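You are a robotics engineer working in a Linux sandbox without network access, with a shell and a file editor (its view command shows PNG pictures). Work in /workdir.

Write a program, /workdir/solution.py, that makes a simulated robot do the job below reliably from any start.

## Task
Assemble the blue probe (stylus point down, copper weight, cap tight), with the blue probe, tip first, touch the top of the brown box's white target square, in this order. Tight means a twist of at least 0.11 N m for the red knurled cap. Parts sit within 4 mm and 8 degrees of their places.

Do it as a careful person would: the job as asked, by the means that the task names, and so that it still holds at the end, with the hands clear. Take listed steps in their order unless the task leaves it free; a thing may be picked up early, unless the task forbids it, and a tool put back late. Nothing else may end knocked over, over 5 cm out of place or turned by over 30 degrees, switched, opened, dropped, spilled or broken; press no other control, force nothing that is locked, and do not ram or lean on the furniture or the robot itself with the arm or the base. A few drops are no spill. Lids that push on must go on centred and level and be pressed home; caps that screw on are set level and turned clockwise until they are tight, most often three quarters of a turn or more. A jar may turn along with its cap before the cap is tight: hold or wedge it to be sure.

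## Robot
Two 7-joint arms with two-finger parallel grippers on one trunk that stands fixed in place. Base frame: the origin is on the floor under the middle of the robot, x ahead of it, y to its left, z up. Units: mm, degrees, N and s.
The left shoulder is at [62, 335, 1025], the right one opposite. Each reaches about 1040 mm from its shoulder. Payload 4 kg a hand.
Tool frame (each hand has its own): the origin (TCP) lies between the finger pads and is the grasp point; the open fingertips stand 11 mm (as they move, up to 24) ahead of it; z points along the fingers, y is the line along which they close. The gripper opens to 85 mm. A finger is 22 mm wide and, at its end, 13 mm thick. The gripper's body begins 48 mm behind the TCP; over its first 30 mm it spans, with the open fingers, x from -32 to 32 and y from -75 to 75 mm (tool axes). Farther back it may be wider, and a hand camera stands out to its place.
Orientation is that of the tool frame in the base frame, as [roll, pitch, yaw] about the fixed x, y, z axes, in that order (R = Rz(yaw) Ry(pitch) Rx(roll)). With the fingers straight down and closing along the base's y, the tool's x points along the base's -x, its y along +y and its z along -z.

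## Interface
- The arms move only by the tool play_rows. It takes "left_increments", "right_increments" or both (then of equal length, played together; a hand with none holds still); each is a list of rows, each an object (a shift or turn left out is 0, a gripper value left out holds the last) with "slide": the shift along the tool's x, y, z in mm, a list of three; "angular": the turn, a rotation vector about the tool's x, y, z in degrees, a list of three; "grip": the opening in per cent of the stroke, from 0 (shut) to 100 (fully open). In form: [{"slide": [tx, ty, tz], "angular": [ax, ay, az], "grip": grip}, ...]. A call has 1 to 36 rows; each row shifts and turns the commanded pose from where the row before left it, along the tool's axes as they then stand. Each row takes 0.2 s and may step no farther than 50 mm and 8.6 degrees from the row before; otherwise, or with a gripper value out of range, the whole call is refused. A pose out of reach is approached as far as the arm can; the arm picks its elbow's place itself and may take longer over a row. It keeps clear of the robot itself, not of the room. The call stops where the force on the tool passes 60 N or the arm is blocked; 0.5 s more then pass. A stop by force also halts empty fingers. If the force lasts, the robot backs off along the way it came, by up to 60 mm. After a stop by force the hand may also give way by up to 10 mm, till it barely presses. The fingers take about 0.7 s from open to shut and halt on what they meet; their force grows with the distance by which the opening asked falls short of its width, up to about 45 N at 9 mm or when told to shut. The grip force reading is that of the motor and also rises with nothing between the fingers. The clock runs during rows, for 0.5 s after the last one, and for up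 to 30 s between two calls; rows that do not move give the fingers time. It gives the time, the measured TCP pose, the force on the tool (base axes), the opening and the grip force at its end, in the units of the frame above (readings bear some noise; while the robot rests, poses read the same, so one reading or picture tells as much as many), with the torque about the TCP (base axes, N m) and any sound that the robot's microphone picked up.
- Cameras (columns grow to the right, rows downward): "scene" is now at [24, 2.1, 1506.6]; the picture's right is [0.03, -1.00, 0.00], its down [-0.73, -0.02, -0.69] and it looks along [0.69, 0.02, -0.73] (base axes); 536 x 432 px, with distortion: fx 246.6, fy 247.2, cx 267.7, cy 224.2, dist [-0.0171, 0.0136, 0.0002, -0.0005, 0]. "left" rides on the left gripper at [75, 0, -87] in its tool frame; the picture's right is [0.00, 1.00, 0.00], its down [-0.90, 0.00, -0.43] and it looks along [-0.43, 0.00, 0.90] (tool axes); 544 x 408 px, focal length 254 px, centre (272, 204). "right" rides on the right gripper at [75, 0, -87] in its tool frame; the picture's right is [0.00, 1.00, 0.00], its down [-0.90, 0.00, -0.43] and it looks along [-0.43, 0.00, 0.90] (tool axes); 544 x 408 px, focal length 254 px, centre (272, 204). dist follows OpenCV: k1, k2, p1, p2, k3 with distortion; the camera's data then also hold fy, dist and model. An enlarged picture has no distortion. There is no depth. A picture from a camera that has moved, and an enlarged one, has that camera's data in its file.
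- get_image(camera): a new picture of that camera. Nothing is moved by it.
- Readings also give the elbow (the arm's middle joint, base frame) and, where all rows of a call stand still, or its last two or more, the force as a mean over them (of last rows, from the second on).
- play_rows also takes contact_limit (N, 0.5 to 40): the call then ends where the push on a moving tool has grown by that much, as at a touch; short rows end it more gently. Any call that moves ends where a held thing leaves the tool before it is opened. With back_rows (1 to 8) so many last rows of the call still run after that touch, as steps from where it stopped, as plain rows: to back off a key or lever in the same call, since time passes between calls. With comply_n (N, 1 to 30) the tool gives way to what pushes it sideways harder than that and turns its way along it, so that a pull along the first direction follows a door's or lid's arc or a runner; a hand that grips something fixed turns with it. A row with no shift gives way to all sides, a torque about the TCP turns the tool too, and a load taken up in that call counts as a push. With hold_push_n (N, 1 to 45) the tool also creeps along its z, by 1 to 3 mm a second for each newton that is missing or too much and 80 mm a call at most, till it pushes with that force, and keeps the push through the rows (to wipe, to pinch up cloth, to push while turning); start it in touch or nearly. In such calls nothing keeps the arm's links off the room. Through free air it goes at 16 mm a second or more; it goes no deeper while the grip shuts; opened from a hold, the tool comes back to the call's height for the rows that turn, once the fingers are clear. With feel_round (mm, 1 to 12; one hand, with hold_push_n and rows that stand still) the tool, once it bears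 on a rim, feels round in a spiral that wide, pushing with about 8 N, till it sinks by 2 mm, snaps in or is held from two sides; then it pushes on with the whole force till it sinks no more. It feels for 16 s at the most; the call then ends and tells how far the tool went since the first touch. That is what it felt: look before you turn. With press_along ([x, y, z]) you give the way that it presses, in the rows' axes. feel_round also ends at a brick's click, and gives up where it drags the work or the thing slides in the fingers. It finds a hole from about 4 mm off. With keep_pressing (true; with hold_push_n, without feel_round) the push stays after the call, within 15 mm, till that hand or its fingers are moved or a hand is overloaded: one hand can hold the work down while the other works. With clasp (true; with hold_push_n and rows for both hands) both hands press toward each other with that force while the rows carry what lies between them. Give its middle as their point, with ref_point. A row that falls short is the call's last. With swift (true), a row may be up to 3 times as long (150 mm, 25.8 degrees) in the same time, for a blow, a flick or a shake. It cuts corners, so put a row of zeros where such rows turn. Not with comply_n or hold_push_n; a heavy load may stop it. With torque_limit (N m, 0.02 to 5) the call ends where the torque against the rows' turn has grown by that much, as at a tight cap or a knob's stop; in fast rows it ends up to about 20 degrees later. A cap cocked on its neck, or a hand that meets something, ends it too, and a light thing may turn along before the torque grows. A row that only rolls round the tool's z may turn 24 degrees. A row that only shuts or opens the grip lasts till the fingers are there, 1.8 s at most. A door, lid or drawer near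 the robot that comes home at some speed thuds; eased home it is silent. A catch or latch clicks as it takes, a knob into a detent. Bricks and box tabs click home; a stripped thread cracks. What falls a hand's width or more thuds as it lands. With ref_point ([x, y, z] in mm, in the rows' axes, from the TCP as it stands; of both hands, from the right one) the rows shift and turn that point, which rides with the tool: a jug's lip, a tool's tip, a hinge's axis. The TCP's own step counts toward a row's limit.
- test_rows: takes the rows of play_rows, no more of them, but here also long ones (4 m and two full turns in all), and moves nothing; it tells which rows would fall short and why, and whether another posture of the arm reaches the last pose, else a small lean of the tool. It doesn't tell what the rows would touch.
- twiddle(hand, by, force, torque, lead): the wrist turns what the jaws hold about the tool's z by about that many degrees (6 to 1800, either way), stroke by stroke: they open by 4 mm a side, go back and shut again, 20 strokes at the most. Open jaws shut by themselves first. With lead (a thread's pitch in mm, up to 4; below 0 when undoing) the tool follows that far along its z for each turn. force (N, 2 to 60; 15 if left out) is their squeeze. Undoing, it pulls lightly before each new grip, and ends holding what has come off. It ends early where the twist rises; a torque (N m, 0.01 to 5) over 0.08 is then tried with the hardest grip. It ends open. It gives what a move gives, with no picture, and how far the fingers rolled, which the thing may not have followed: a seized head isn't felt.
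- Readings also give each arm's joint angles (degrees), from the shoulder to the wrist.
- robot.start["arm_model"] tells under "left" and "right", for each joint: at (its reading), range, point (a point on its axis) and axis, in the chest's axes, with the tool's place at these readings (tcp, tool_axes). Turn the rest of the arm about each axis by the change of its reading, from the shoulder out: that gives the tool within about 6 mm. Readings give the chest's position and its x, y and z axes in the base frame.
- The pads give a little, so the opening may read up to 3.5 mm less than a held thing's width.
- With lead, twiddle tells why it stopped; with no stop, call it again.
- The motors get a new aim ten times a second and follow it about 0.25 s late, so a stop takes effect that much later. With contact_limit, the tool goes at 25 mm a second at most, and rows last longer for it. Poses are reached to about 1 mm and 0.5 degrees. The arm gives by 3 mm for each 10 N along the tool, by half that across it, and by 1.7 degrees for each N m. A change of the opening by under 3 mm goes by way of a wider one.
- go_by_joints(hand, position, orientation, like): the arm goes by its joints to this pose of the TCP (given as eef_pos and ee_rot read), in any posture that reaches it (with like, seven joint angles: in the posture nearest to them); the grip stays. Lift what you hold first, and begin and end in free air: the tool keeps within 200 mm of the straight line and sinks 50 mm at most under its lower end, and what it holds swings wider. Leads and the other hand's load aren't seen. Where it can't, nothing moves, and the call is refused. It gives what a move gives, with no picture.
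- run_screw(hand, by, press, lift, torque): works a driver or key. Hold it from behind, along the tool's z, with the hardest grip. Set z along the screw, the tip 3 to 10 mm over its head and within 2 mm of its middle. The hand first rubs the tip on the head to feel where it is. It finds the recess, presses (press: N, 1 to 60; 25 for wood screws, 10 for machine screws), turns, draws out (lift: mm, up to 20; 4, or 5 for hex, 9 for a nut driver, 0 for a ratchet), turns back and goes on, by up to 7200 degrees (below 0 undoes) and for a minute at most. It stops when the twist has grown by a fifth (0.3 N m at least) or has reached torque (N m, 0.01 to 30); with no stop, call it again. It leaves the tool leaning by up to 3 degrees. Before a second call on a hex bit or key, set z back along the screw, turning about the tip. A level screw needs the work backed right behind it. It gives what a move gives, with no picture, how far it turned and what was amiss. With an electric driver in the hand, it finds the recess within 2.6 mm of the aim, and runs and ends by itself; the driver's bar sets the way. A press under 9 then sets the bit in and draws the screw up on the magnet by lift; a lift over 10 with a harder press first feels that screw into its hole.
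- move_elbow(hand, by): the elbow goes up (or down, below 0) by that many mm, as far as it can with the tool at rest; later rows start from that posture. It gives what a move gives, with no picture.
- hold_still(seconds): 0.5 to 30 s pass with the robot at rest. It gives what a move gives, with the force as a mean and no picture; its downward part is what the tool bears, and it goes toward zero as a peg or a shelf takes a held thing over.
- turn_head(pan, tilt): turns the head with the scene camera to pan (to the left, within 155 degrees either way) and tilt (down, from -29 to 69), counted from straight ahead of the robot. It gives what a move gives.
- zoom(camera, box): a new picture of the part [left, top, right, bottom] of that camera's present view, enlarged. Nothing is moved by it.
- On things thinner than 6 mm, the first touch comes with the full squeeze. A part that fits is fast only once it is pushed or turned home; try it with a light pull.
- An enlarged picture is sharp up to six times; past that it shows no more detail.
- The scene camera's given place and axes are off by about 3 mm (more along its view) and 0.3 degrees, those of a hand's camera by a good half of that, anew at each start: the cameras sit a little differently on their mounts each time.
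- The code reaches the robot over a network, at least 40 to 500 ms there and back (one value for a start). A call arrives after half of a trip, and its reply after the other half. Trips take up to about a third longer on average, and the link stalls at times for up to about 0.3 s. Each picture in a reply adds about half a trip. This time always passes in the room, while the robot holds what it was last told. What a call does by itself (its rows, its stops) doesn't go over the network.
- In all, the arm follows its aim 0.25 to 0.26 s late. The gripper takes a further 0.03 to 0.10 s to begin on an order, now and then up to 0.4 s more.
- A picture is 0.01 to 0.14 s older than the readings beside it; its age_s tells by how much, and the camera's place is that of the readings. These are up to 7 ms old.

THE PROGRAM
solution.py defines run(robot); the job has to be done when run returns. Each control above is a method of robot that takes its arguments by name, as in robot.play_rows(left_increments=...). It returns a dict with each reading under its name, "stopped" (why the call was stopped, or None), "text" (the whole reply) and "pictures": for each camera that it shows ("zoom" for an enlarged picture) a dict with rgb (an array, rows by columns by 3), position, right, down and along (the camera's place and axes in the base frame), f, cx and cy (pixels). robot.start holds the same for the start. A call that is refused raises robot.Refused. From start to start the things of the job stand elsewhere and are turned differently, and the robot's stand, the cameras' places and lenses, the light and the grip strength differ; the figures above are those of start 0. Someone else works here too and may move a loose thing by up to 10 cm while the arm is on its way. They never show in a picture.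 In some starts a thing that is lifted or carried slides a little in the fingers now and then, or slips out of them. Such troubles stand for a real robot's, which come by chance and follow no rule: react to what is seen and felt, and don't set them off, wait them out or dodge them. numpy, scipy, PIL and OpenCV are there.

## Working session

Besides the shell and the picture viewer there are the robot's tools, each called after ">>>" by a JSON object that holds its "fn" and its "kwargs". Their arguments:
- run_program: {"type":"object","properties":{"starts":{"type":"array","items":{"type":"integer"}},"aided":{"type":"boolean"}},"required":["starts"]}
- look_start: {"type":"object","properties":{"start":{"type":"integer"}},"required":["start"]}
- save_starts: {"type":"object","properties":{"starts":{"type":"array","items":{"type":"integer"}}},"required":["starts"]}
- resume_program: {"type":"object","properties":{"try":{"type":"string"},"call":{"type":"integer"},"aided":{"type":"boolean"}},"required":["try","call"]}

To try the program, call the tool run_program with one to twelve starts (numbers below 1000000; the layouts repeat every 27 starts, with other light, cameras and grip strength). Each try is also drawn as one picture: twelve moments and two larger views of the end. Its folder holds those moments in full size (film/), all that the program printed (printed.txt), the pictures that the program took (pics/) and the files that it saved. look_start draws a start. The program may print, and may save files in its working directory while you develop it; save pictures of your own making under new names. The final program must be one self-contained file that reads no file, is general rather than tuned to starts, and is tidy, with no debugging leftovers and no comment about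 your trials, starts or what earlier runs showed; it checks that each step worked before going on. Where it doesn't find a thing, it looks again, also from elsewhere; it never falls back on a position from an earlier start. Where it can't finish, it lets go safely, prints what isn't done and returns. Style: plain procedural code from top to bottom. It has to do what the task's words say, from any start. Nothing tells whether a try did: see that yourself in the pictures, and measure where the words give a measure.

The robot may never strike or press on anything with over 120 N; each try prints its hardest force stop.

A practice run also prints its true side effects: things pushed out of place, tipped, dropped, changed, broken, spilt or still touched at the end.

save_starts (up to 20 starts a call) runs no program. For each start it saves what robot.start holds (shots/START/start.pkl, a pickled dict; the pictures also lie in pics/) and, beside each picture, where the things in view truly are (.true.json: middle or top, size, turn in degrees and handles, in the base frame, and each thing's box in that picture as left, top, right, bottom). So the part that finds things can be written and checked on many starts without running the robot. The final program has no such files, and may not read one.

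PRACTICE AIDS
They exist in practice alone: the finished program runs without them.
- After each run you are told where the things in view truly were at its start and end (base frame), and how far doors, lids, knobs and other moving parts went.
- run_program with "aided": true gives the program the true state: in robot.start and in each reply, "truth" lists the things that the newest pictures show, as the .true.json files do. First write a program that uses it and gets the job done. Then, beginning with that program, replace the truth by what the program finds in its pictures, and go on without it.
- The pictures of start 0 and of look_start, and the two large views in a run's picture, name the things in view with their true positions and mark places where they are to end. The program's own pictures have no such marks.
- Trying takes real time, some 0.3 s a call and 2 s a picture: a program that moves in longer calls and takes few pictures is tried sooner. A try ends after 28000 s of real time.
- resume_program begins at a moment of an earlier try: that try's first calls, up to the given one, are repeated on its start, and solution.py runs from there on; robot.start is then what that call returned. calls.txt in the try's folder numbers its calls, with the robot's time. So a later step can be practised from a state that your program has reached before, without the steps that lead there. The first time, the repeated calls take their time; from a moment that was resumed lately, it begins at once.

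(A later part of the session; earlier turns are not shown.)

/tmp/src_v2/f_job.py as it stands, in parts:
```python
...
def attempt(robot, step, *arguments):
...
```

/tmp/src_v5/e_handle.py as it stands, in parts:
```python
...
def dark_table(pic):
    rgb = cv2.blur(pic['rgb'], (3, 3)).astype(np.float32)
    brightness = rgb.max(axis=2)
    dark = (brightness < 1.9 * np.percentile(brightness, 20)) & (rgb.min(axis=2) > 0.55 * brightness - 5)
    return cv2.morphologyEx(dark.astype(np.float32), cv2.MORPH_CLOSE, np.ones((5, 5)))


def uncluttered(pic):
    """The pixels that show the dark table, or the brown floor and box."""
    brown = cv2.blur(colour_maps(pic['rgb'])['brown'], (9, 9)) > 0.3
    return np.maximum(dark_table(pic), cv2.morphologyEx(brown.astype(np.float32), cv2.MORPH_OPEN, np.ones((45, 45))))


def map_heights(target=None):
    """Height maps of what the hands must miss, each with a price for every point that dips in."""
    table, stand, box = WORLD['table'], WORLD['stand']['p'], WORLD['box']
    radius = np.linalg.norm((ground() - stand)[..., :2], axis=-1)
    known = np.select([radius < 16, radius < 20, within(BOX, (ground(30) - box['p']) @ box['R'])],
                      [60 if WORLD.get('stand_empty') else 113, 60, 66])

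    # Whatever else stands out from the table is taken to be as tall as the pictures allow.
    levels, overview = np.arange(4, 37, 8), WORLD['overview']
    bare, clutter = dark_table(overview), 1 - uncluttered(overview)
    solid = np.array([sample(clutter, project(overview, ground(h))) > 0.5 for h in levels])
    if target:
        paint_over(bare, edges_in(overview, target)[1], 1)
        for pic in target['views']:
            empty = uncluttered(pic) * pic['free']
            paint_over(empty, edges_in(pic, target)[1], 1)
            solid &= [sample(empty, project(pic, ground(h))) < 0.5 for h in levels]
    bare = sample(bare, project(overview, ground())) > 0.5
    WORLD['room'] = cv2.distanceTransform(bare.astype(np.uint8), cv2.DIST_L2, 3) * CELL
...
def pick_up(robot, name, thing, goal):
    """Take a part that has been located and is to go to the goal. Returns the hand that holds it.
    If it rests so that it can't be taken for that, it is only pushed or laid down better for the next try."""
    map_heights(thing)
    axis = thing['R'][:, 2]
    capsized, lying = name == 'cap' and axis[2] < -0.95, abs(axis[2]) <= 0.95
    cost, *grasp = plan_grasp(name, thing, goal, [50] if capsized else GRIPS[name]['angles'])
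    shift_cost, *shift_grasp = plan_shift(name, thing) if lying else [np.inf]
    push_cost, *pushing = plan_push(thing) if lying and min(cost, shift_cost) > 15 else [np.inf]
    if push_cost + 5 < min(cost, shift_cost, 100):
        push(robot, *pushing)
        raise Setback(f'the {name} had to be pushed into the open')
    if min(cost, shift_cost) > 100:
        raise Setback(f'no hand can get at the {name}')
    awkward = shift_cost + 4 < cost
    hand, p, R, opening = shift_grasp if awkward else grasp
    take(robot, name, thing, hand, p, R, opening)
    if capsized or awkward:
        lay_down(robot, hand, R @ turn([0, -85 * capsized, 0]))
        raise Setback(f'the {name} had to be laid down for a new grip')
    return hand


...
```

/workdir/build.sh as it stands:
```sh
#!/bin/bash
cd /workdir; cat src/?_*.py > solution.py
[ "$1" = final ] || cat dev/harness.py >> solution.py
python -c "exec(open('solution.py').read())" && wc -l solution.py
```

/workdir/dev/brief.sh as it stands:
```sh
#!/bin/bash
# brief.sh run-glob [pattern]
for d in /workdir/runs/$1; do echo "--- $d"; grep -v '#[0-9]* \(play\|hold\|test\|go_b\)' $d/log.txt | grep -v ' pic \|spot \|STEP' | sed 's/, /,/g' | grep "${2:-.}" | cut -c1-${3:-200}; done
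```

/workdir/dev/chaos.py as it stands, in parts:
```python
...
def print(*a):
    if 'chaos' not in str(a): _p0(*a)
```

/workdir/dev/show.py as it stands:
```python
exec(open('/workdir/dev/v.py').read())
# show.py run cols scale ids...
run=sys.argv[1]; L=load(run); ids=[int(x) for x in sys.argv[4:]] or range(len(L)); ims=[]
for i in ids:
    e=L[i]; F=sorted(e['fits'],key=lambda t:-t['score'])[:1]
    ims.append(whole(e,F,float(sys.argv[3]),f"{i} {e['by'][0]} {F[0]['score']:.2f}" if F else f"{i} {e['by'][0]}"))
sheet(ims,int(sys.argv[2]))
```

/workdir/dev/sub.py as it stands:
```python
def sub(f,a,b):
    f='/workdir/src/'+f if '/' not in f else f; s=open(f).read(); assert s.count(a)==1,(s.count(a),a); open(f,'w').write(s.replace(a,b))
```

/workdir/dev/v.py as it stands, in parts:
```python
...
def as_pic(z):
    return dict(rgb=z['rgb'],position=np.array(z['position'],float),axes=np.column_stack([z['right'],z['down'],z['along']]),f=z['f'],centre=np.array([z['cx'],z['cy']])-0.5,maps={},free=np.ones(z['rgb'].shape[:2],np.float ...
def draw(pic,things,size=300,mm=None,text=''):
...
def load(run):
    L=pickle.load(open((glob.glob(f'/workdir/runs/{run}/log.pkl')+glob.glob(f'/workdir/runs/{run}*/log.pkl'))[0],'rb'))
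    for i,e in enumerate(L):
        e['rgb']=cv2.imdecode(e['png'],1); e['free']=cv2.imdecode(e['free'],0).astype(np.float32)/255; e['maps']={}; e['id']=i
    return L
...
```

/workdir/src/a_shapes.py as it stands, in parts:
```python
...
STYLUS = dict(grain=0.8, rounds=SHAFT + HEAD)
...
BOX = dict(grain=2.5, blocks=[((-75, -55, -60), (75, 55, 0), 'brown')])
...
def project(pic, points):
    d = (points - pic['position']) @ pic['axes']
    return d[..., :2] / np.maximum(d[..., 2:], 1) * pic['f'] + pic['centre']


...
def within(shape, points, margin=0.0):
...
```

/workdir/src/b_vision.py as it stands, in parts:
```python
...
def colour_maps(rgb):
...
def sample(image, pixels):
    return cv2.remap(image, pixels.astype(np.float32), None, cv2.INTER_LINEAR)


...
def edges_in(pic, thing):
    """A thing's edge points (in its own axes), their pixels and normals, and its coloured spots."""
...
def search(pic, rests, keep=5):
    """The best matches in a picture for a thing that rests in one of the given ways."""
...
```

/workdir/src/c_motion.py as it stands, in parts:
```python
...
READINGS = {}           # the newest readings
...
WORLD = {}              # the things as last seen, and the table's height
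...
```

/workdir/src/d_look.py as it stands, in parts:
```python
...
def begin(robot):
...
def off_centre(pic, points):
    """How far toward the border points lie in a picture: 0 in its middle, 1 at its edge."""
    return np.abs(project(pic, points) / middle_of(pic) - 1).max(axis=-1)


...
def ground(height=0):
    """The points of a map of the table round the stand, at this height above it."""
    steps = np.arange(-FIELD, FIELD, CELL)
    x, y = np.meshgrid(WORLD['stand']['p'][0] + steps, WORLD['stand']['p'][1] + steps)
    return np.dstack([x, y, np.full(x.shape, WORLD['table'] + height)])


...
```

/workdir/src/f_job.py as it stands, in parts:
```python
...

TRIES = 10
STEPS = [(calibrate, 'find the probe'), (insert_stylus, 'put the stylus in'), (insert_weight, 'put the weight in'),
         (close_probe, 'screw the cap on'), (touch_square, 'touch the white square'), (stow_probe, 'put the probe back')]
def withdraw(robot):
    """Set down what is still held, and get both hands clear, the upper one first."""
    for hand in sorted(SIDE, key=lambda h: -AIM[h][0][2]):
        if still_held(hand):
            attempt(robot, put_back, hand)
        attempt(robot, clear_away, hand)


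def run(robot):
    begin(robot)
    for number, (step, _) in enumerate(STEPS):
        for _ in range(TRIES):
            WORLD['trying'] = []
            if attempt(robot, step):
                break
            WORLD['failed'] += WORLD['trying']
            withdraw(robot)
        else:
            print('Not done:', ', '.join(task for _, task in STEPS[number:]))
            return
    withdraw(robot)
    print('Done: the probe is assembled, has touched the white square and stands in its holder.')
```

```bash
cd /workdir; python - <<'EOF'
exec(open('/workdir/dev/sub.py').read())
sub('e_handle.py',"""    table, stand, box = WORLD['table'], WORLD['stand']['p'], WORLD['box']
    radius = np.linalg.norm((ground() - stand)[..., :2], axis=-1)
    known = np.select([radius < 16, radius < 20, within(BOX, (ground(30) - box['p']) @ box['R'])],
                      [60 if WORLD.get('stand_empty') else 113, 60, 66])

    # Whatever else stands out from the table is taken to be as tall as the pictures allow.
    levels, overview = np.arange(4, 37, 8), WORLD['overview']
    bare, clutter = dark_table(overview), 1 - uncluttered(overview)
    solid""","""    table, stand, box, overview = WORLD['table'], WORLD['stand']['p'], WORLD['box'], WORLD['overview']
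    bare, clutter = dark_table(overview), 1 - uncluttered(overview)
    radius = np.linalg.norm((ground() - stand)[..., :2], axis=-1)
    known = np.select([radius < 16, radius < 20, within(BOX, (ground(30) - box['p']) @ box['R'])],
                      [60 if WORLD.get('stand_empty') else 113, 60, 66])
    if target and target['shape'] is STYLUS:
        copper = colour_maps(overview['rgb'])['copper'] * clutter
        on_rack = np.all([sample(copper, project(overview, ground(h))) > 0.5 for h in (38, 52)], axis=0)
        known = np.maximum(known, 58 * on_rack)

    # Whatever else stands out from the table is taken to be as tall as the pictures allow.
    levels = np.arange(4, 37, 8)
    solid""")
sub('e_handle.py',"awkward = shift_cost + 4 < cost","awkward = shift_cost + 8 < cost")
sub('f_job.py',"""TRIES = 10
""","""TRIES, PATIENCE = 10, 6000      # tries at a step, and the time (s) after which none is repeated
""")
sub('f_job.py','''def run(robot):
    begin(robot)
    for number, (step, _) in enumerate(STEPS):
        for _ in range(TRIES):
            WORLD['trying'] = []
            if attempt(robot, step):
                break
            WORLD['failed'] += WORLD['trying']
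            withdraw(robot)
        else:
''','''def persevere(robot, step):
    """Try a step till it works, or till tries or time have run out."""
    for _ in range(TRIES):
        WORLD['trying'] = []
        if attempt(robot, step):
            return True
        WORLD['failed'] += WORLD['trying']
        withdraw(robot)
        if READINGS['clock'] > PATIENCE:
            break
    return False


def run(robot):
    begin(robot)
    for number, (step, _) in enumerate(STEPS):
        if not persevere(robot, step):
''')
EOF
cat dev/t24.py; python dev/t23.py '025_start8'; tail -3 runs/023_start24/printed.txt
```

```text
exec(open('/workdir/dev/v.py').read())
for f in ('c_motion','d_look','e_handle'): exec(open(f'/workdir/src/{f}.py').read())
L=load(sys.argv[1]); e=L[int(sys.argv[2])]; name=sys.argv[3]
WORLD.update(e['world']); WORLD['failed']=[]
WORLD['overview']=[x for x in L[:e['id']] if x['by'][0]=='survey'][-1]
v=[x for x in L[:e['id']] if x['by'][0]=='look_from_above'][-2:]
t=dict(e['world'][name],views=v); map_heights(t)
a=plan_grasp(name,t,WORLD['stand']['p']+UP*33,GRIPS[name]['angles']); print(a[:3])
H=WORLD['heights'][2][0]-WORLD['table']; c=((t['p']-WORLD['stand']['p']+FIELD)[:2]/CELL).astype(int)
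im=cv2.resize(np.clip(H[c[1]-50:c[1]+50,c[0]-50:c[0]+50]*6,0,255).astype(np.uint8),(408,408),interpolation=cv2.INTER_NEAREST); im=np.dstack([im]*3)
pts=a[2]+hand_points(a[4])@a[3].T
for q in pts[pts[:,2]<WORLD['table']+36]:
    u=(((q-WORLD['stand']['p']+FIELD)[:2]/CELL-c+50)+0.5)*4.08; cv2.circle(im,(int(u[0]),int(u[1])),1,(255,0,0),-1)
im=np.pad(im[::-1],((0,0),(0,136),(0,0)))
ims=[im,whole(e,[t],1)]
for p in v+[WORLD['overview']]:
    x=p['rgb'].copy(); x[uncluttered(p)<0.5,1]=255; ims.append(cv2.resize(x,(544,408)))
sheet(ims,3); print(e['truth'].get('grey stylus rack'))
025_start8 13 stylus  score 0.66 err [0.7 0.9 0.4] grasp 0.0 left open 32 z[ 0.3  -0.17 -0.94] shift nan
025_start8 19 stylus lying score 0.49 err [-1.9  0.3 -0.5] grasp 85.5 right open 32 z[ 0.13  0.18 -0.98] shift 71.4
    push 15.6 right [714. -20. 859.] z [-0.09  0.33 -0.94] y [-0.97 -0.26  0.  ] [-87. -23.   0.] cpu 2
025_start8 25 stylus lying score 0.48 err [-1.8  0.3 -0.6] grasp 82.3 right open 32 z[ 0.13  0.17 -0.98] shift 74.4
    push 15.6 right [714. -20. 859.] z [-0.09  0.33 -0.94] y [-0.97 -0.26  0.  ] [-87. -23.   0.] cpu 3
025_start8 31 stylus lying score 0.49 err [-1.8  0.  -1. ] grasp 84.6 right open 32 z[ 0.12  0.16 -0.98] shift 71.4
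    push 15.5 right [714. -20. 859.] z [-0.09  0.33 -0.94] y [-0.97 -0.26  0.  ] [-87. -23.   0.] cpu 3
025_start8 37 stylus lying score 0.48 err [-1.9  0.5 -0.5] grasp 94.5 right open 32 z[ 0.13  0.18 -0.98] shift 80.5
    push 18.6 right [714. -20. 859.] z [-0.09  0.33 -0.94] y [-0.97 -0.26  0.  ] [-87. -23.   0.] cpu 3
025_start8 43 stylus lying score 0.47 err [-2.1  0.2 -0.7] grasp 91.2 right open 32 z[ 0.13  0.17 -0.98] shift 77.5
    push 15.6 right [714. -20. 859.] z [-0.09  0.33 -0.94] y [-0.97 -0.26  0.  ] [-87. -23.   0.] cpu 3
654s Done: the probe is assembled, has touched the white square and stands in its holder.
306 calls 52 pics real 878s cpu 35s
```

```bash
cd /workdir; grep -n "PATIENCE\|on_rack\|shift_cost + 8\|def persevere\|shows_whole" src/*.py; ./build.sh; ls runs | tail -3
```

```text
src/d_look.py:130:            if thing['score'] > SURE and shows_whole(pic, thing) and in_place(name, thing):
src/d_look.py:134:def shows_whole(pic, thing):
src/e_handle.py:35:        on_rack = np.all([sample(copper, project(overview, ground(h))) > 0.5 for h in (38, 52)], axis=0)
src/e_handle.py:36:        known = np.maximum(known, 58 * on_rack)
src/e_handle.py:294:    awkward = shift_cost + 8 < cost
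src/f_job.py:184:TRIES, PATIENCE = 10, 6000      # tries at a step, and the time (s) after which none is repeated
src/f_job.py:197:def persevere(robot, step):
src/f_job.py:205:        if READINGS['clock'] > PATIENCE:
1617 solution.py
025_start6
025_start7
025_start8
```

>>> {"fn": "run_program", "kwargs": {"starts": [28,37,49,52], "aided": true}}

```text
start 28: the program ran to its end; ended at 704 s after 315 calls; force stops 0; side effects: none; picture: runs/026_start28/film.png
truly, at the start (base frame, mm): steel stylus middle [547.0, 30.0, 839.0], turned -119.0 degrees; copper weight middle [521.0, -16.0, 844.0], turned -119.0 degrees; red knurled cap middle [758.0, 77.0, 809.0], turned 33.0 degrees; blue probe middle [636.0, 57.0, 879.0], turned -135.0 degrees; white target square middle [727.0, 188.0, 866.0], turned -140.0 degrees; grey stylus rack middle [534.0, 7.0, 818.0], turned -119.0 degrees; red test square middle [569.0, -293.0, 809.0], turned -37.0 degrees; grey sample tray middle [619.0, -300.0, 810.0], turned -45.0 degrees; green test triangle middle [682.0, -134.0, 807.0], turned -25.0 degrees; blue test disc middle [668.0, -307.0, 810.0], turned -45.0 degrees; aluminium gauge cube middle [743.0, -233.0, 815.0], turned -57.0 degrees; brass test cylinder middle [764.0, -155.0, 820.0], turned -45.0 degrees
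truly, at the end (base frame, mm): steel stylus middle [636.0, 57.0, 845.0], turned -84.0 degrees; copper weight middle [636.0, 57.0, 894.0], turned -93.0 degrees; red knurled cap middle [636.0, 57.0, 916.0], turned 46.0 degrees; blue probe middle [636.0, 57.0, 879.0], turned -144.0 degrees; white target square middle [727.0, 188.0, 866.0], turned -140.0 degrees
truly, parts that move: blue camera button slides from 0 (shut) to 4 (open) mm: -0 at the start, -0 to -0 on the way, -0 at the end; green start button slides from 0 (shut) to 4 (open) mm: -0 at the start, -0 to -0 on the way, -0 at the end
704s Done: the probe is assembled, has touched the white square and stands in its holder.
315 calls 58 pics real 1129s cpu 49s

start 37: the program ran to its end; ended at 731 s after 314 calls; force stops 0; side effects: none; picture: runs/026_start37/film.png
truly, at the start (base frame, mm): steel stylus middle [716.0, -51.0, 839.0], turned -12.0 degrees; copper weight middle [733.0, -132.0, 807.0], turned -21.0 degrees; red knurled cap middle [578.0, 23.0, 809.0], turned 72.0 degrees; blue probe middle [651.0, 71.0, 879.0], turned -45.0 degrees; white target square middle [521.0, 257.0, 866.0], turned 130.0 degrees; green target square middle [506.0, 244.0, 862.0], turned -63.0 degrees; blue target square middle [568.0, 242.0, 862.0], turned -55.0 degrees; brown test box middle [548.0, 222.0, 830.0], turned -54.0 degrees
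truly, at the end (base frame, mm): red knurled cap middle [651.0, 70.0, 916.0], turned 42.0 degrees; blue probe middle [651.0, 70.0, 879.0], turned -65.0 degrees; white target square middle [521.0, 256.0, 866.0], turned 130.0 degrees
truly, parts that move: blue camera button slides from 0 (shut) to 4 (open) mm: -0 at the start, -0 to -0 on the way, -0 at the end
731s Done: the probe is assembled, has touched the white square and stands in its holder.
314 calls 57 pics real 1169s cpu 49s

start 49: the program ran to its end; ended at 1092 s after 453 calls; force stops 0; side effects: none; picture: runs/026_start49/film.png
truly, at the start (base frame, mm): steel stylus middle [496.0, -37.0, 839.0], turned -140.0 degrees; copper weight middle [369.0, -101.0, 807.0], turned -73.0 degrees; red knurled cap middle [574.0, -7.0, 809.0], turned 147.0 degrees; blue probe middle [566.0, 57.0, 879.0], turned -135.0 degrees; white target square middle [742.0, 156.0, 862.0], turned 83.0 degrees; grey stylus rack middle [475.0, -55.0, 818.0], turned -140.0 degrees; red test square middle [499.0, -293.0, 809.0], turned -37.0 degrees
truly, at the end (base frame, mm): steel stylus middle [567.0, 56.0, 845.0], turned -102.0 degrees; copper weight middle [567.0, 56.0, 894.0], turned -17.0 degrees; red knurled cap middle [566.0, 56.0, 916.0], turned 148.0 degrees; blue probe middle [566.0, 56.0, 879.0], turned -135.0 degrees; white target square middle [741.0, 153.0, 862.0], turned 85.0 degrees
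truly, parts that move: blue camera button slides from 0 (shut) to 4 (open) mm: -0 at the start, -0 to -0 on the way, -0 at the end; green start button slides from 0 (shut) to 4 (open) mm: -0 at the start, -0 to -0 on the way, -0 at the end; black stop button slides from 0 (shut) to 4 (open) mm: -0 at the start, -0 to -0 on the way, -0 at the end; white reset button slides from 0 (shut) to 4 (open) mm: -0 at the start, -0 to -0 on the way, -0 at the end
237s Setback: the fingers did not close on the weight
393s Setback: the weight is no longer where it was
1092s Done: the probe is assembled, has touched the white square and stands in its holder.
453 calls 88 pics real 1599s cpu 121s

start 52: the program ran to its end; ended at 712 s after 308 calls; force stops 0; side effects: none; picture: runs/026_start52/film.png
truly, at the start (base frame, mm): steel stylus middle [571.0, -77.0, 839.0], turned -86.0 degrees; copper weight middle [575.0, -130.0, 844.0], turned -86.0 degrees; red knurled cap middle [473.0, -32.0, 809.0], turned -122.0 degrees; blue probe middle [560.0, 40.0, 879.0], turned -90.0 degrees; white target square middle [618.0, 232.0, 867.0], turned 163.0 degrees; grey stylus rack middle [573.0, -104.0, 818.0], turned -86.0 degrees; green target square middle [585.0, 280.0, 862.0], turned -120.0 degrees; blue target square middle [617.0, 227.0, 862.0], turned -112.0 degrees; green test triangle middle [727.0, -63.0, 807.0], turned 20.0 degrees; brown test box middle [591.0, 233.0, 830.0], turned -111.0 degrees; red test square middle [760.0, -255.0, 809.0], turned 8.0 degrees
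truly, at the end (base frame, mm): copper weight middle [560.0, 40.0, 894.0], turned -9.0 degrees; red knurled cap middle [560.0, 41.0, 916.0], turned -119.0 degrees; blue probe middle [560.0, 41.0, 879.0], turned -99.0 degrees; white target square middle [618.0, 232.0, 867.0], turned 163.0 degrees
truly, parts that move: blue camera button slides from 0 (shut) to 4 (open) mm: -0 at the start, -0 to -0 on the way, -0 at the end; green start button slides from 0 (shut) to 4 (open) mm: -0 at the start, -0 to -0 on the way, -0 at the end; black stop button slides from 0 (shut) to 4 (open) mm: -0 at the start, -0 to -0 on the way, -0 at the end
712s Done: the probe is assembled, has touched the white square and stands in its holder.
308 calls 58 pics real 1118s cpu 86s
```

```bash
cd /workdir; dev/brief.sh '026_start49' . 220 | sed -n 1,45p; grep -n "" runs/026_start49/log.txt | awk -F: '$1>0' | grep -B22 -A3 "did not close" | cut -c1-220
```

```text
--- /workdir/runs/026_start49
  65.3 calib stand p[565.7,56.7,888.4] tilt 0.0 score 0.85 ERR[-0.3,-0.3,0.4] truetilt 0 {'scene': [11.62,-5.2,4.03,0.0,0.0,0.0],'right': [-0.8,0.18,0.48,-0.09,0.01,0.0],'left': [1.05,-0.05,-2.11,-0.0,0.03,-0.02]}
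  81.3 uppermost nothing
 104.2 inspect [496.0,-36.0,866.0] stylus p[496.2,-36.7,866.4] tilt 2.3 score 0.65 ERR[0.2,-0.8,0.4] truetilt 2
 104.2 plan_grasp 0.0 right [491.6,-40.5,887.9] z [0.26,0.22,-0.94] x [0.72,0.6,0.34] 32
 123.5 lifted [-1.2,0.0,22.0] 21.6 true_inhand[-1.1,0.1,22.6]
 143.7 grip [-1.3,-0.0,21.9] 21.6 true_inhand[-0.9,0.0,23.0] stylus p[564.7,56.2,1011.8] tilt 0.2 score 0.54 ERR[-0.3,-0.7,0.8] truetilt 1
 170.3 uppermost stylus
 172.2 uppermost stylus
 206.9 inspect [711.0,217.0,825.0] weight p[735.8,267.6,858.6] tilt 89.9 score 0.38 ERR[366.8,368.6,51.6] truetilt 90
 206.9 plan_grasp 138.8 left [744.7,266.5,876.4] z [-0.0,0.0,-1.0] x [0.99,-0.13,-0.0] 32
 206.9 plan_shift 90.3 left [738.3,287.9,875.8] z [-0.08,-0.64,-0.77] x [-0.1,-0.76,0.64] 46
 206.9 plan_push 137.7 left [771.8,283.6,879.4] z [-0.0,-0.34,-0.94] x [0.0,0.94,-0.34] [-90.0,0.0,0.0]
 236.8 PRINT Setback: the fingers did not close on the weight
 252.9 uppermost stylus
 258.4 changed [[516.0,-39.0,825.0],[748.0,132.0,825.0],[723.0,240.0,825.0],[815.0,214.0,825.0]]
 334.2 inspect [723.0,240.0,825.0] None
 368.4 inspect [736.0,268.0,859.0] weight p[699.9,271.1,816.7] tilt 32.6 score 0.40 ERR[330.9,372.1,9.7] truetilt 90
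 368.4 plan_grasp 390.6 left [702.8,273.8,840.8] z [-0.03,-0.1,-0.99] x [0.99,0.13,-0.04] 32
 368.4 plan_shift 2.0 left [693.7,292.3,832.5] z [0.22,-0.74,-0.64] x [0.18,-0.62,0.77] 46
 392.7 PRINT Setback: the weight is no longer where it was
 408.0 uppermost stylus
 412.9 changed [[516.0,-39.0,825.0],[747.0,132.0,825.0],[723.0,241.0,825.0],[816.0,214.0,825.0]]
 430.1 inspect [723.0,241.0,825.0] None
 506.6 inspect [700.0,271.0,817.0] None
 523.0 inspect [816.0,214.0,825.0] None
 537.8 inspect [747.0,132.0,825.0] None
 558.7 inspect [516.0,-39.0,825.0] weight p[369.4,-100.5,807.1] tilt 90.1 score 0.66 ERR[0.4,0.5,0.1] truetilt 90
 558.7 plan_grasp 0.1 right [378.0,-97.9,824.9] z [-0.0,-0.0,-1.0] x [0.96,0.29,-0.0] 32
 558.7 plan_shift 0.0 right [385.6,-95.6,826.2] z [-0.33,-0.1,-0.94] x [0.9,0.27,-0.34] 32.0
 580.0 lifted [-8.7,-0.0,17.1] 90.2 true_inhand[-8.8,-0.1,24.0]
 610.6 grip [-9.4,-0.1,24.7] 75.8 true_inhand[-8.8,0.1,24.7] weight p[569.9,62.1,996.4] tilt 14.5 score 0.82 ERR[-0.1,0.1,-0.6] truetilt 15
 641.1 uppermost weight
 662.3 inspect [573.0,-6.0,810.0] cap p[573.9,-7.3,809.8] tilt 0.2 score 0.93 ERR[-0.1,-0.3,0.8] truetilt 0
 662.3 plan_grasp 0.2 right [573.6,-9.3,828.0] z [0.03,0.17,-0.98] x [0.17,0.97,0.17] 49
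 683.1 lifted [-1.4,-0.0,17.8] 10.2 true_inhand[-1.3,-0.3,17.8]
 706.3 grip [-1.4,-0.0,17.9] 10.3 true_inhand[-1.0,-0.0,18.8] cap p[565.9,57.5,958.9] tilt 0.2 score 0.67 ERR[-0.1,-0.5,0.9] truetilt 0
 736.0 inspect [566.0,57.0,921.0] cap p[566.2,56.7,920.6] tilt 1.2 score 0.82 ERR[0.2,-0.3,0.6] truetilt 0
 736.0 cap_on [0.5,0.0,32.2]
 839.8    #350 twid l [564.9,57.9,935.7] [180.0,0.0,140.0] F[0.2,-0.2,1.1] gap 46.7 j[5,49,-49,66,36,78,168] ['fingers rolled: 910.0','strokes: 6']
 866.6    #351 twid l [565.7,57.3,935.1] [-180.0,0.0,-151.0] F[-0.4,0.3,0.7] gap 46.7 j[12,44,-33,67,24,74,106] ['fingers rolled: 135.0','strokes: 3','stopped: the twist at the wrist rose to the torque asked for']
 905.3 inspect [566.0,57.0,921.0] cap p[565.4,57.4,916.4] tilt 1.1 score 0.82 ERR[0.4,0.4,0.4] truetilt 0
 905.3 cap_on [-0.4,0.7,28.0]
 928.7 inspect [737.0,153.0,866.0] square p[741.0,153.2,865.4] tilt 6.7 score 0.86 ERR[-0.1,-0.1,1.0] truetilt 0
 940.9 inspect [566.0,57.0,921.0] cap p[565.3,57.3,915.9] tilt 1.2 score 0.81 ERR[0.3,0.3,-0.1] truetilt 0
91: 178.1    #92 test left ok
92: 186.7    #93 play l [704.5, 217.0, 974.6] [178.0, -2.0, 35.0] F[0.0, -0.5, 0.3] gap 85.1 j[7, 50, -8, 41, 6, 85, -47] 
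93: 188.0 pic 21 left look_from_above<inspect<locate
94: 188.0    #96 test left ok
95: 197.5    #97 play l [703.9, 219.7, 974.5] [-178.0, -2.0, -56.0] F[-0.1, 0.4, -0.5] gap 85.1 j[2, 52, -25, 40, 20, 87, 37] 
96: 198.7 pic 22 left look_from_above<inspect<locate
97: 198.7    #100 test left ok
98: 205.7    #101 play l [725.4, 263.4, 975.1] [176.0, -4.0, 39.0] F[0.2, -0.4, -0.2] gap 85.1 j[2, 50, -8, 42, 7, 81, -47] 
99: 206.9 pic 23 left look_from_above<inspect<locate
100: 206.9 inspect [711.0, 217.0, 825.0] weight p[735.8, 267.6, 858.6] tilt 89.9 score 0.38 ERR[366.8, 368.6, 51.6] truetilt 90
101: 206.9 plan_grasp 138.8 left [744.7, 266.5, 876.4] z [-0.0, 0.0, -1.0] x [0.99, -0.13, -0.0] 32
102: 206.9 plan_shift 90.3 left [738.3, 287.9, 875.8] z [-0.08, -0.64, -0.77] x [-0.1, -0.76, 0.64] 46
103: 206.9 plan_push 137.7 left [771.8, 283.6, 879.4] z [-0.0, -0.34, -0.94] x [0.0, 0.94, -0.34] [-90.0, 0.0, 0.0]
104: 214.7    #104 play l [726.4, 264.4, 1034.9] [174.0, -6.0, 39.0] F[-0.5, 0.5, 0.8] gap 85.1 j[2, 47, -8, 37, 6, 86, -47] 
105: 224.0    #105 go_b l [738.7, 288.3, 1034.8] [-157.0, -37.0, -112.0] F[-0.3, -0.4, -0.2] gap 85.1 j[-14, 53, -1, 39, -41, 88, 119] 
106: 225.4    #106 play l [739.0, 288.8, 976.9] [-160.0, -38.0, -110.0] F[-1.7, -0.7, 1.6] gap 85.1 j[-14, 56, -1, 42, -40, 85, 121] 
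107: 226.7    #107 play l [739.9, 288.9, 975.1] [-161.0, -38.0, -110.0] F[0.1, -0.3, -0.7] gap 46.5 j[-14, 57, -1, 41, -40, 85, 121] 
108: 230.2    #108 play l [738.8, 288.0, 906.3] [180.0, -40.0, -97.0] F[0.5, -0.3, 0.6] gap 46.5 j[-12, 75, 0, 13, -38, 103, 104] 
109: 231.5 pic 24 left take<pick_up<insert
110: 234.2    #111 play l [739.7, 288.4, 876.6] [-180.0, -40.0, -97.0] F[0.3, -0.1, -0.2] gap 46.5 j[-12, 75, 0, 17, -38, 100, 107] 
111: 235.2    #112 play l [738.9, 288.4, 876.3] [-180.0, -40.0, -97.0] F[-0.4, 0.0, 0.9] gap 46.5 j[-12, 75, 0, 18, -38, 99, 107] 
112: 236.8    #113 play l [738.9, 288.8, 875.9] [-180.0, -40.0, -97.0] F[0.1, 1.5, 0.8] gap 0.0 j[-12, 75, 0, 18, -38, 99, 107] 
113: 236.8 PRINT Setback: the fingers did not close on the weight
114: 238.8    #114 play l [738.5, 288.7, 1034.9] [-158.0, -37.0, -111.0] F[0.5, -0.4, 0.5] gap 0.0 j[-14, 53, -1, 39, -41, 88, 119] 
115: 245.7    #115 go_b l [273.9, 588.1, 1149.7] [-180.0, 0.0, 50.0] F[-1.0, 0.1, -0.7] gap 0.0 j[-45, 2, 5, 84, 0, 92, 1] 
116: 245.7 === STEP insert_weight after call 115
```

```bash
cd /workdir; grep " pic " runs/026_start49/log.txt | sed -n 17,50p | awk '{print $3,$4,$5}' | tr '\n' ';'; python dev/show.py 026_start49 3 0.9 19 20 21 22 23 24
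```

```text
16 left uppermost_part<insert<insert_stylus;17 left uppermost_part<insert<insert_weight;18 scene survey<pictures_near<spot;19 scene survey<look_around<insert;20 scene survey<pictures_near<places_to_look;21 left look_from_above<inspect<locate;22 left look_from_above<inspect<locate;23 left look_from_above<inspect<locate;24 left take<pick_up<insert;25 left uppermost_part<insert<insert_weight;26 scene survey<pictures_near<spot;27 scene survey<look_around<insert;28 right look_from_above<inspect<locate;29 left look_from_above<inspect<locate;30 left look_from_above<inspect<locate;31 left look_from_above<inspect<locate;32 left look_from_above<inspect<locate;33 left look_from_above<inspect<locate;34 right look_from_above<inspect<locate;35 right look_from_above<inspect<locate;36 left take<pick_up<insert;37 left uppermost_part<insert<insert_weight;38 scene survey<pictures_near<spot;39 scene survey<look_around<insert;40 right look_from_above<inspect<locate;41 right look_from_above<inspect<locate;42 right look_from_above<inspect<locate;43 left look_from_above<inspect<locate;44 left look_from_above<inspect<locate;45 left look_from_above<inspect<locate;46 right look_from_above<inspect<locate;47 right look_from_above<inspect<locate;48 right look_from_above<inspect<locate;49 right look_from_above<inspect<locate;
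```

View /workdir/pics/a.png

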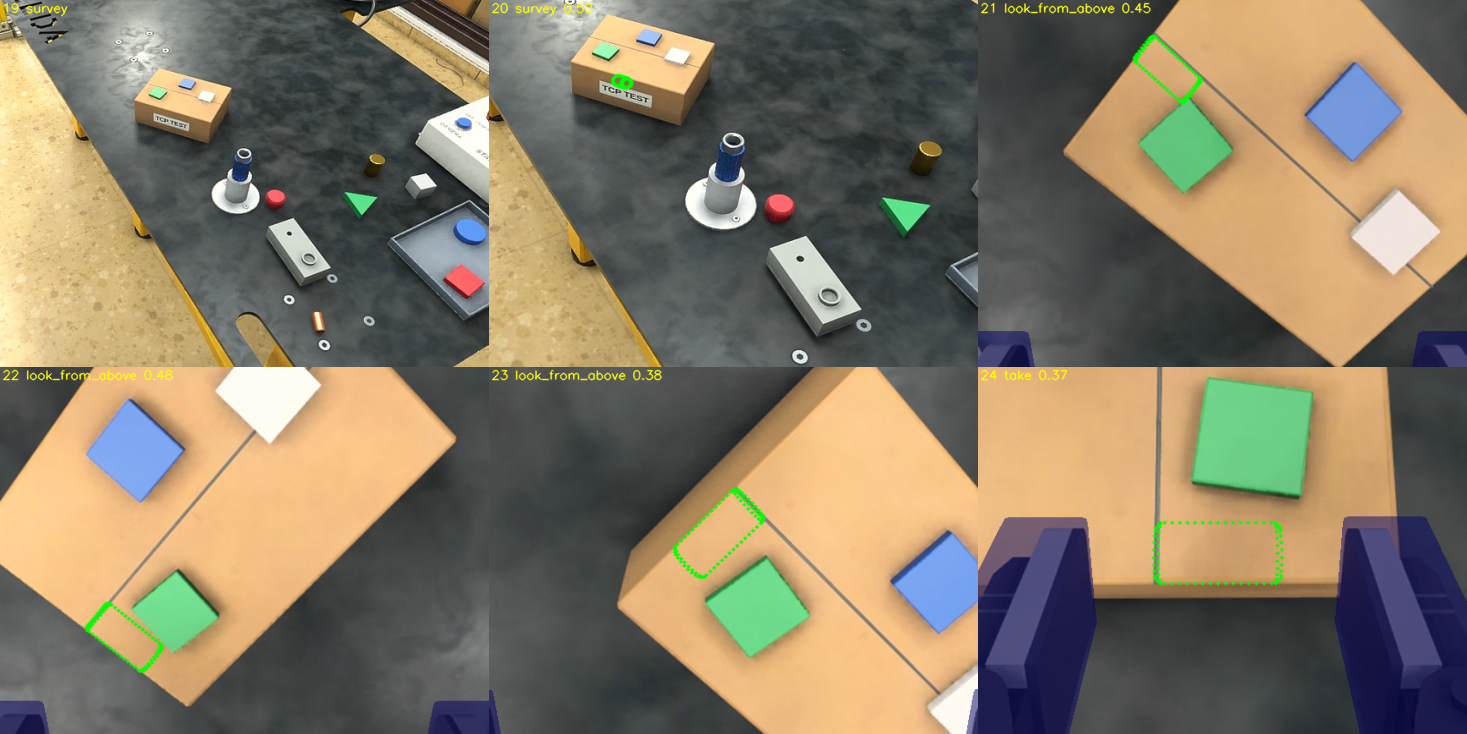

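```bash
cd /workdir; grep -h " inspect " runs/02*/log.txt runs/01[4-9]*/log.txt | grep -v None | python -c "
import sys,re,collections,numpy as np
D=collections.defaultdict(list)
for l in sys.stdin:
    m=re.search(r'\] ([a-z ]+) p\[.*score ([-\d.]+) ERR\[(.*?)\]',l)
    if m: D[m[1],np.linalg.norm(eval(m[3]))<6].append(float(m[2]))
for k,v in sorted(D.items()): print(k,len(v),sorted(v)[:10] if k[1] else sorted(v)[::-1][:14])
"
cat > dev/t32.py <<'EOF'
exec(open('/workdir/dev/v.py').read())
for f in ('c_motion','d_look','e_handle'): exec(open(f'/workdir/src/{f}.py').read())
for run in sorted(glob.glob('/workdir/runs/02*/log.pkl')):
    run=run.split('/')[-2]; L=load(run); out=[]
    for e in L:
        if 'insert_weight' not in e['by'] or e['by'][0] not in('survey','look_from_above') or 'copper weight' not in e['truth']: continue
        c=np.array(e['truth']['copper weight']['centre'],float)
        if off_centre(e,c)>0.9 or len(out)>=5 or 'look_around' in e['by'] and 'spot' in e['by']: continue
        hsv=cv2.cvtColor(e['rgb'].astype(np.float32)/255,cv2.COLOR_RGB2HSV)
        pts=c+np.random.default_rng(0).uniform(-3.5,3.5,(60,3)); h=sample(hsv,project(e,pts)[None])[0]
        s=f"{e['camera'][0]} cu h{np.median(h[:,0]):.0f} s{np.median(h[:,1]):.2f}"
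        if 'box' in e['world']:
            b=e['world']['box']; pts=b['p']+np.random.default_rng(0).uniform(-1,1,(200,3))*[70,50,0]@b['R'].T
            pts=pts[off_centre(e,pts)<0.95]
            if len(pts)>30: h=sample(hsv,project(e,pts)[None])[0]; s+=f" box h{np.median(h[:,0]):.0f} s{np.median(h[:,1]):.2f}"
        out.append(s)
    if out: print(run,' | '.join(out))
EOF
python dev/t32.py
```

```text
('cap', np.True_) 153 [0.41, 0.46, 0.47, 0.48, 0.48, 0.49, 0.49, 0.63, 0.63, 0.66]
('probe', np.True_) 9 [0.61, 0.61, 0.62, 0.62, 0.62, 0.64, 0.67, 0.69, 0.72]
('square', np.True_) 30 [0.8, 0.8, 0.81, 0.83, 0.83, 0.83, 0.83, 0.84, 0.84, 0.84]
('stylus', np.False_) 15 [0.74, 0.54, 0.52, 0.48, 0.42, 0.42, 0.41, 0.4, 0.4, 0.39, 0.38, 0.38, 0.37, 0.36]
('stylus', np.True_) 67 [0.42, 0.42, 0.42, 0.45, 0.47, 0.47, 0.48, 0.49, 0.49, 0.5]
('weight', np.False_) 2 [0.4, 0.38]
('weight', np.True_) 48 [0.44, 0.45, 0.53, 0.53, 0.58, 0.6, 0.63, 0.64, 0.64, 0.66]
020_start10 s cu h41 s0.27 box h40 s0.41 | r cu h24 s0.46 | r cu h26 s0.40 | s cu h41 s0.27 | r cu h25 s0.44
020_start14 s cu h21 s0.65 box h35 s0.43 | s cu h20 s0.65 box h35 s0.43 | l cu h36 s0.28 | l cu h36 s0.27
020_start15 s cu h20 s0.66 box h38 s0.39 | l cu h24 s0.42 | l cu h30 s0.36
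020_start23 s cu h28 s0.42 box h33 s0.46 | r cu h22 s0.55 | r cu h23 s0.52
022_start10 s cu h41 s0.27 box h40 s0.41 | r cu h25 s0.43 | r cu h25 s0.41
022_start16 s cu h20 s0.67 box h35 s0.44 | r cu h20 s0.57 | r cu h26 s0.48
022_start17 s cu h20 s0.66 box h49 s0.34 | s cu h20 s0.66 box h49 s0.34 | r cu h23 s0.54 | r cu h34 s0.33
022_start18 s cu h20 s0.69 box h35 s0.43 | r cu h22 s0.51 | r cu h24 s0.50
022_start19 s cu h21 s0.66 box h35 s0.45 | r cu h21 s0.59 | r cu h24 s0.50 | s cu h22 s0.65 box h35 s0.45 | s cu h22 s0.64 box h35 s0.45
022_start20 s cu h21 s0.64 box h34 s0.44 | s cu h21 s0.65 box h34 s0.45 | l cu h37 s0.29 | l cu h32 s0.38
023_start24 s cu h20 s0.65 box h48 s0.35 | r cu h26 s0.42 | r cu h36 s0.29
023_start25 s cu h20 s0.66 box h35 s0.46 | r cu h21 s0.55 | r cu h23 s0.53
023_start26 s cu h20 s0.66 box h35 s0.43 | l cu h27 s0.43 | r cu h30 s0.46
024_start21 s cu h20 s0.67 box h34 s0.44 | l cu h21 s0.58 | l cu h22 s0.54
024_start4 s cu h20 s0.65 box h35 s0.43 | s cu h21 s0.65 box h35 s0.42 | l cu h34 s0.35 | l cu h27 s0.42 | s cu h34 s0.28 box h35 s0.43
026_start28 s cu h19 s0.64 box h37 s0.38 | s cu h18 s0.67 box h37 s0.38 | r cu h23 s0.55 | r cu h54 s0.18
026_start37 s cu h28 s0.40 box h33 s0.48 | s cu h29 s0.41 box h33 s0.48 | r cu h25 s0.40 | r cu h26 s0.39
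026_start49 s cu h45 s0.26 box h36 s0.41 | s cu h44 s0.26 box h36 s0.41 | s cu h45 s0.26 box h36 s0.41 | r cu h27 s0.52 | r cu h30 s0.41
026_start52 s cu h21 s0.63 box h38 s0.39 | s cu h20 s0.64 box h38 s0.40 | r cu h22 s0.56 | r cu h26 s0.44
```

```bash
cd /workdir; cat > dev/t33.py <<'EOF'
exec(open('/workdir/dev/v.py').read())
for f in ('c_motion','d_look','e_handle'): exec(open(f'/workdir/src/{f}.py').read())
def stats(e,t):
    m=np.zeros(e['free'].shape,np.uint8); cv2.fillConvexPoly(m,cv2.convexHull(edges_in(e,t)[1].astype(np.int32)),1)
    hsv=cv2.cvtColor(cv2.blur(e['rgb'],(3,3)).astype(np.float32)/255,cv2.COLOR_RGB2HSV)[m>0]
    hsv=hsv[hsv[:,1]>0.3]
    if len(hsv)<5: return None
    h=(hsv[:,0]+180)%360-180
    px=edges_in(e,t)[1]; c=px.mean(0); out=sample(colour_maps(e['rgb'])['copper'],(c+(px-c)*1.5)[None]).mean()
    return np.percentile(h,15),out
T=[];F=[]
for run in sorted(glob.glob('/workdir/runs/0[12]*/log.pkl')):
    run=run.split('/')[-2]
    if run<'018': continue
    L=load(run)
    for e in L:
        if 'insert_weight' not in e['by'] or e['by'][0] not in('survey','look_from_above') or 'copper weight' not in e['truth']: continue
        c=np.array(e['truth']['copper weight']['centre'],float); got=set()
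        for t in sorted(e['fits'],key=lambda t:-t['score']):
            if t['shape']['rounds' if 'rounds' in t['shape'] else 'blocks'][0][0]!=-14 or t['score']<0.36: continue
            err=np.linalg.norm(project(e,t['p'])-project(e,c))*np.linalg.norm(c-e['position'])/e['f']
            if (err<8) in got: continue
            got.add(err<8); s=stats(e,t)
            if s: (T if err<8 else F).append((round(float(s[0]),1),round(float(s[1]),2),round(t['score'],2),e['camera'][0],run,e['id']))
print(len(T),'true by hue',sorted(T)[::-1][:8]); print('true by out',sorted(T,key=lambda x:-x[1])[:6]); print('true by score',sorted(T,key=lambda x:x[2])[:8])
print(len(F),'false'); [print(f) for f in sorted(F)]
EOF
python dev/t33.py
```

```text
119 true by hue [(20.5, 0.14, 0.76, 's', '023_start25', 18), (20.5, 0.11, 0.86, 's', '018_start13', 18), (20.3, 0.13, 0.88, 's', '022_start20', 18), (20.0, 0.13, 0.88, 's', '020_start14', 18), (20.0, 0.13, 0.72, 's', '022_start19', 22), (19.8, 0.13, 0.75, 's', '018_start12', 18), (19.7, 0.14, 0.77, 's', '022_start16', 18), (19.5, 0.11, 0.79, 's', '024_start21', 16)]
true by out [(19.4, 0.15, 0.79, 's', '022_start18', 18), (19.7, 0.14, 0.77, 's', '022_start16', 18), (20.5, 0.14, 0.76, 's', '023_start25', 18), (19.3, 0.14, 0.79, 's', '023_start26', 18), (19.8, 0.13, 0.75, 's', '018_start12', 18), (15.7, 0.13, 0.86, 'l', '018_start12', 20)]
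true by score [(18.5, 0.02, 0.45, 'r', '018_start10', 30), (18.3, 0.04, 0.49, 'r', '018_start10', 29), (17.7, 0.0, 0.5, 's', '018_start10', 65), (17.3, 0.04, 0.5, 's', '018_start10', 74), (17.8, 0.0, 0.53, 's', '018_start10', 28), (17.8, 0.01, 0.53, 's', '018_start12', 25), (18.0, 0.0, 0.53, 's', '020_start10', 28), (17.7, 0.01, 0.54, 's', '018_start10', 46)]
25 false
(16.6, 0.14, 0.37, 'r', '026_start37', 21)
(17.8, 0.07, 0.47, 'r', '026_start49', 51)
(18.5, 0.27, 0.56, 's', '024_start4', 48)
(29.5, 0.32, 0.43, 'r', '026_start49', 40)
(29.5, 0.32, 0.46, 'r', '026_start49', 28)
(30.0, 0.23, 0.4, 'r', '026_start49', 35)
(30.0, 0.23, 0.5, 'l', '026_start49', 45)
(30.5, 0.12, 0.39, 'r', '026_start49', 47)
(30.6, 0.45, 0.43, 'l', '022_start19', 29)
(30.8, 0.22, 0.57, 'l', '026_start49', 32)
(30.8, 0.29, 0.4, 'r', '026_start49', 49)
(30.9, 0.3, 0.38, 'l', '026_start49', 44)
(30.9, 0.34, 0.47, 'r', '026_start49', 42)
(30.9, 0.4, 0.48, 'l', '026_start49', 22)
(30.9, 0.42, 0.48, 'l', '026_start49', 33)
(30.9, 0.53, 0.43, 'r', '026_start49', 46)
(30.9, 0.66, 0.38, 'l', '026_start49', 23)
(31.1, 0.4, 0.44, 'l', '026_start49', 30)
(31.2, 0.39, 0.4, 'r', '026_start49', 50)
(31.2, 0.4, 0.37, 'l', '026_start49', 43)
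(31.4, 0.31, 0.45, 'l', '026_start49', 21)
(31.4, 0.4, 0.41, 'l', '026_start49', 29)
(31.4, 0.51, 0.49, 'l', '026_start49', 31)
(31.8, 0.21, 0.5, 's', '026_start49', 20)
(32.3, 0.17, 0.42, 'r', '026_start49', 41)
```

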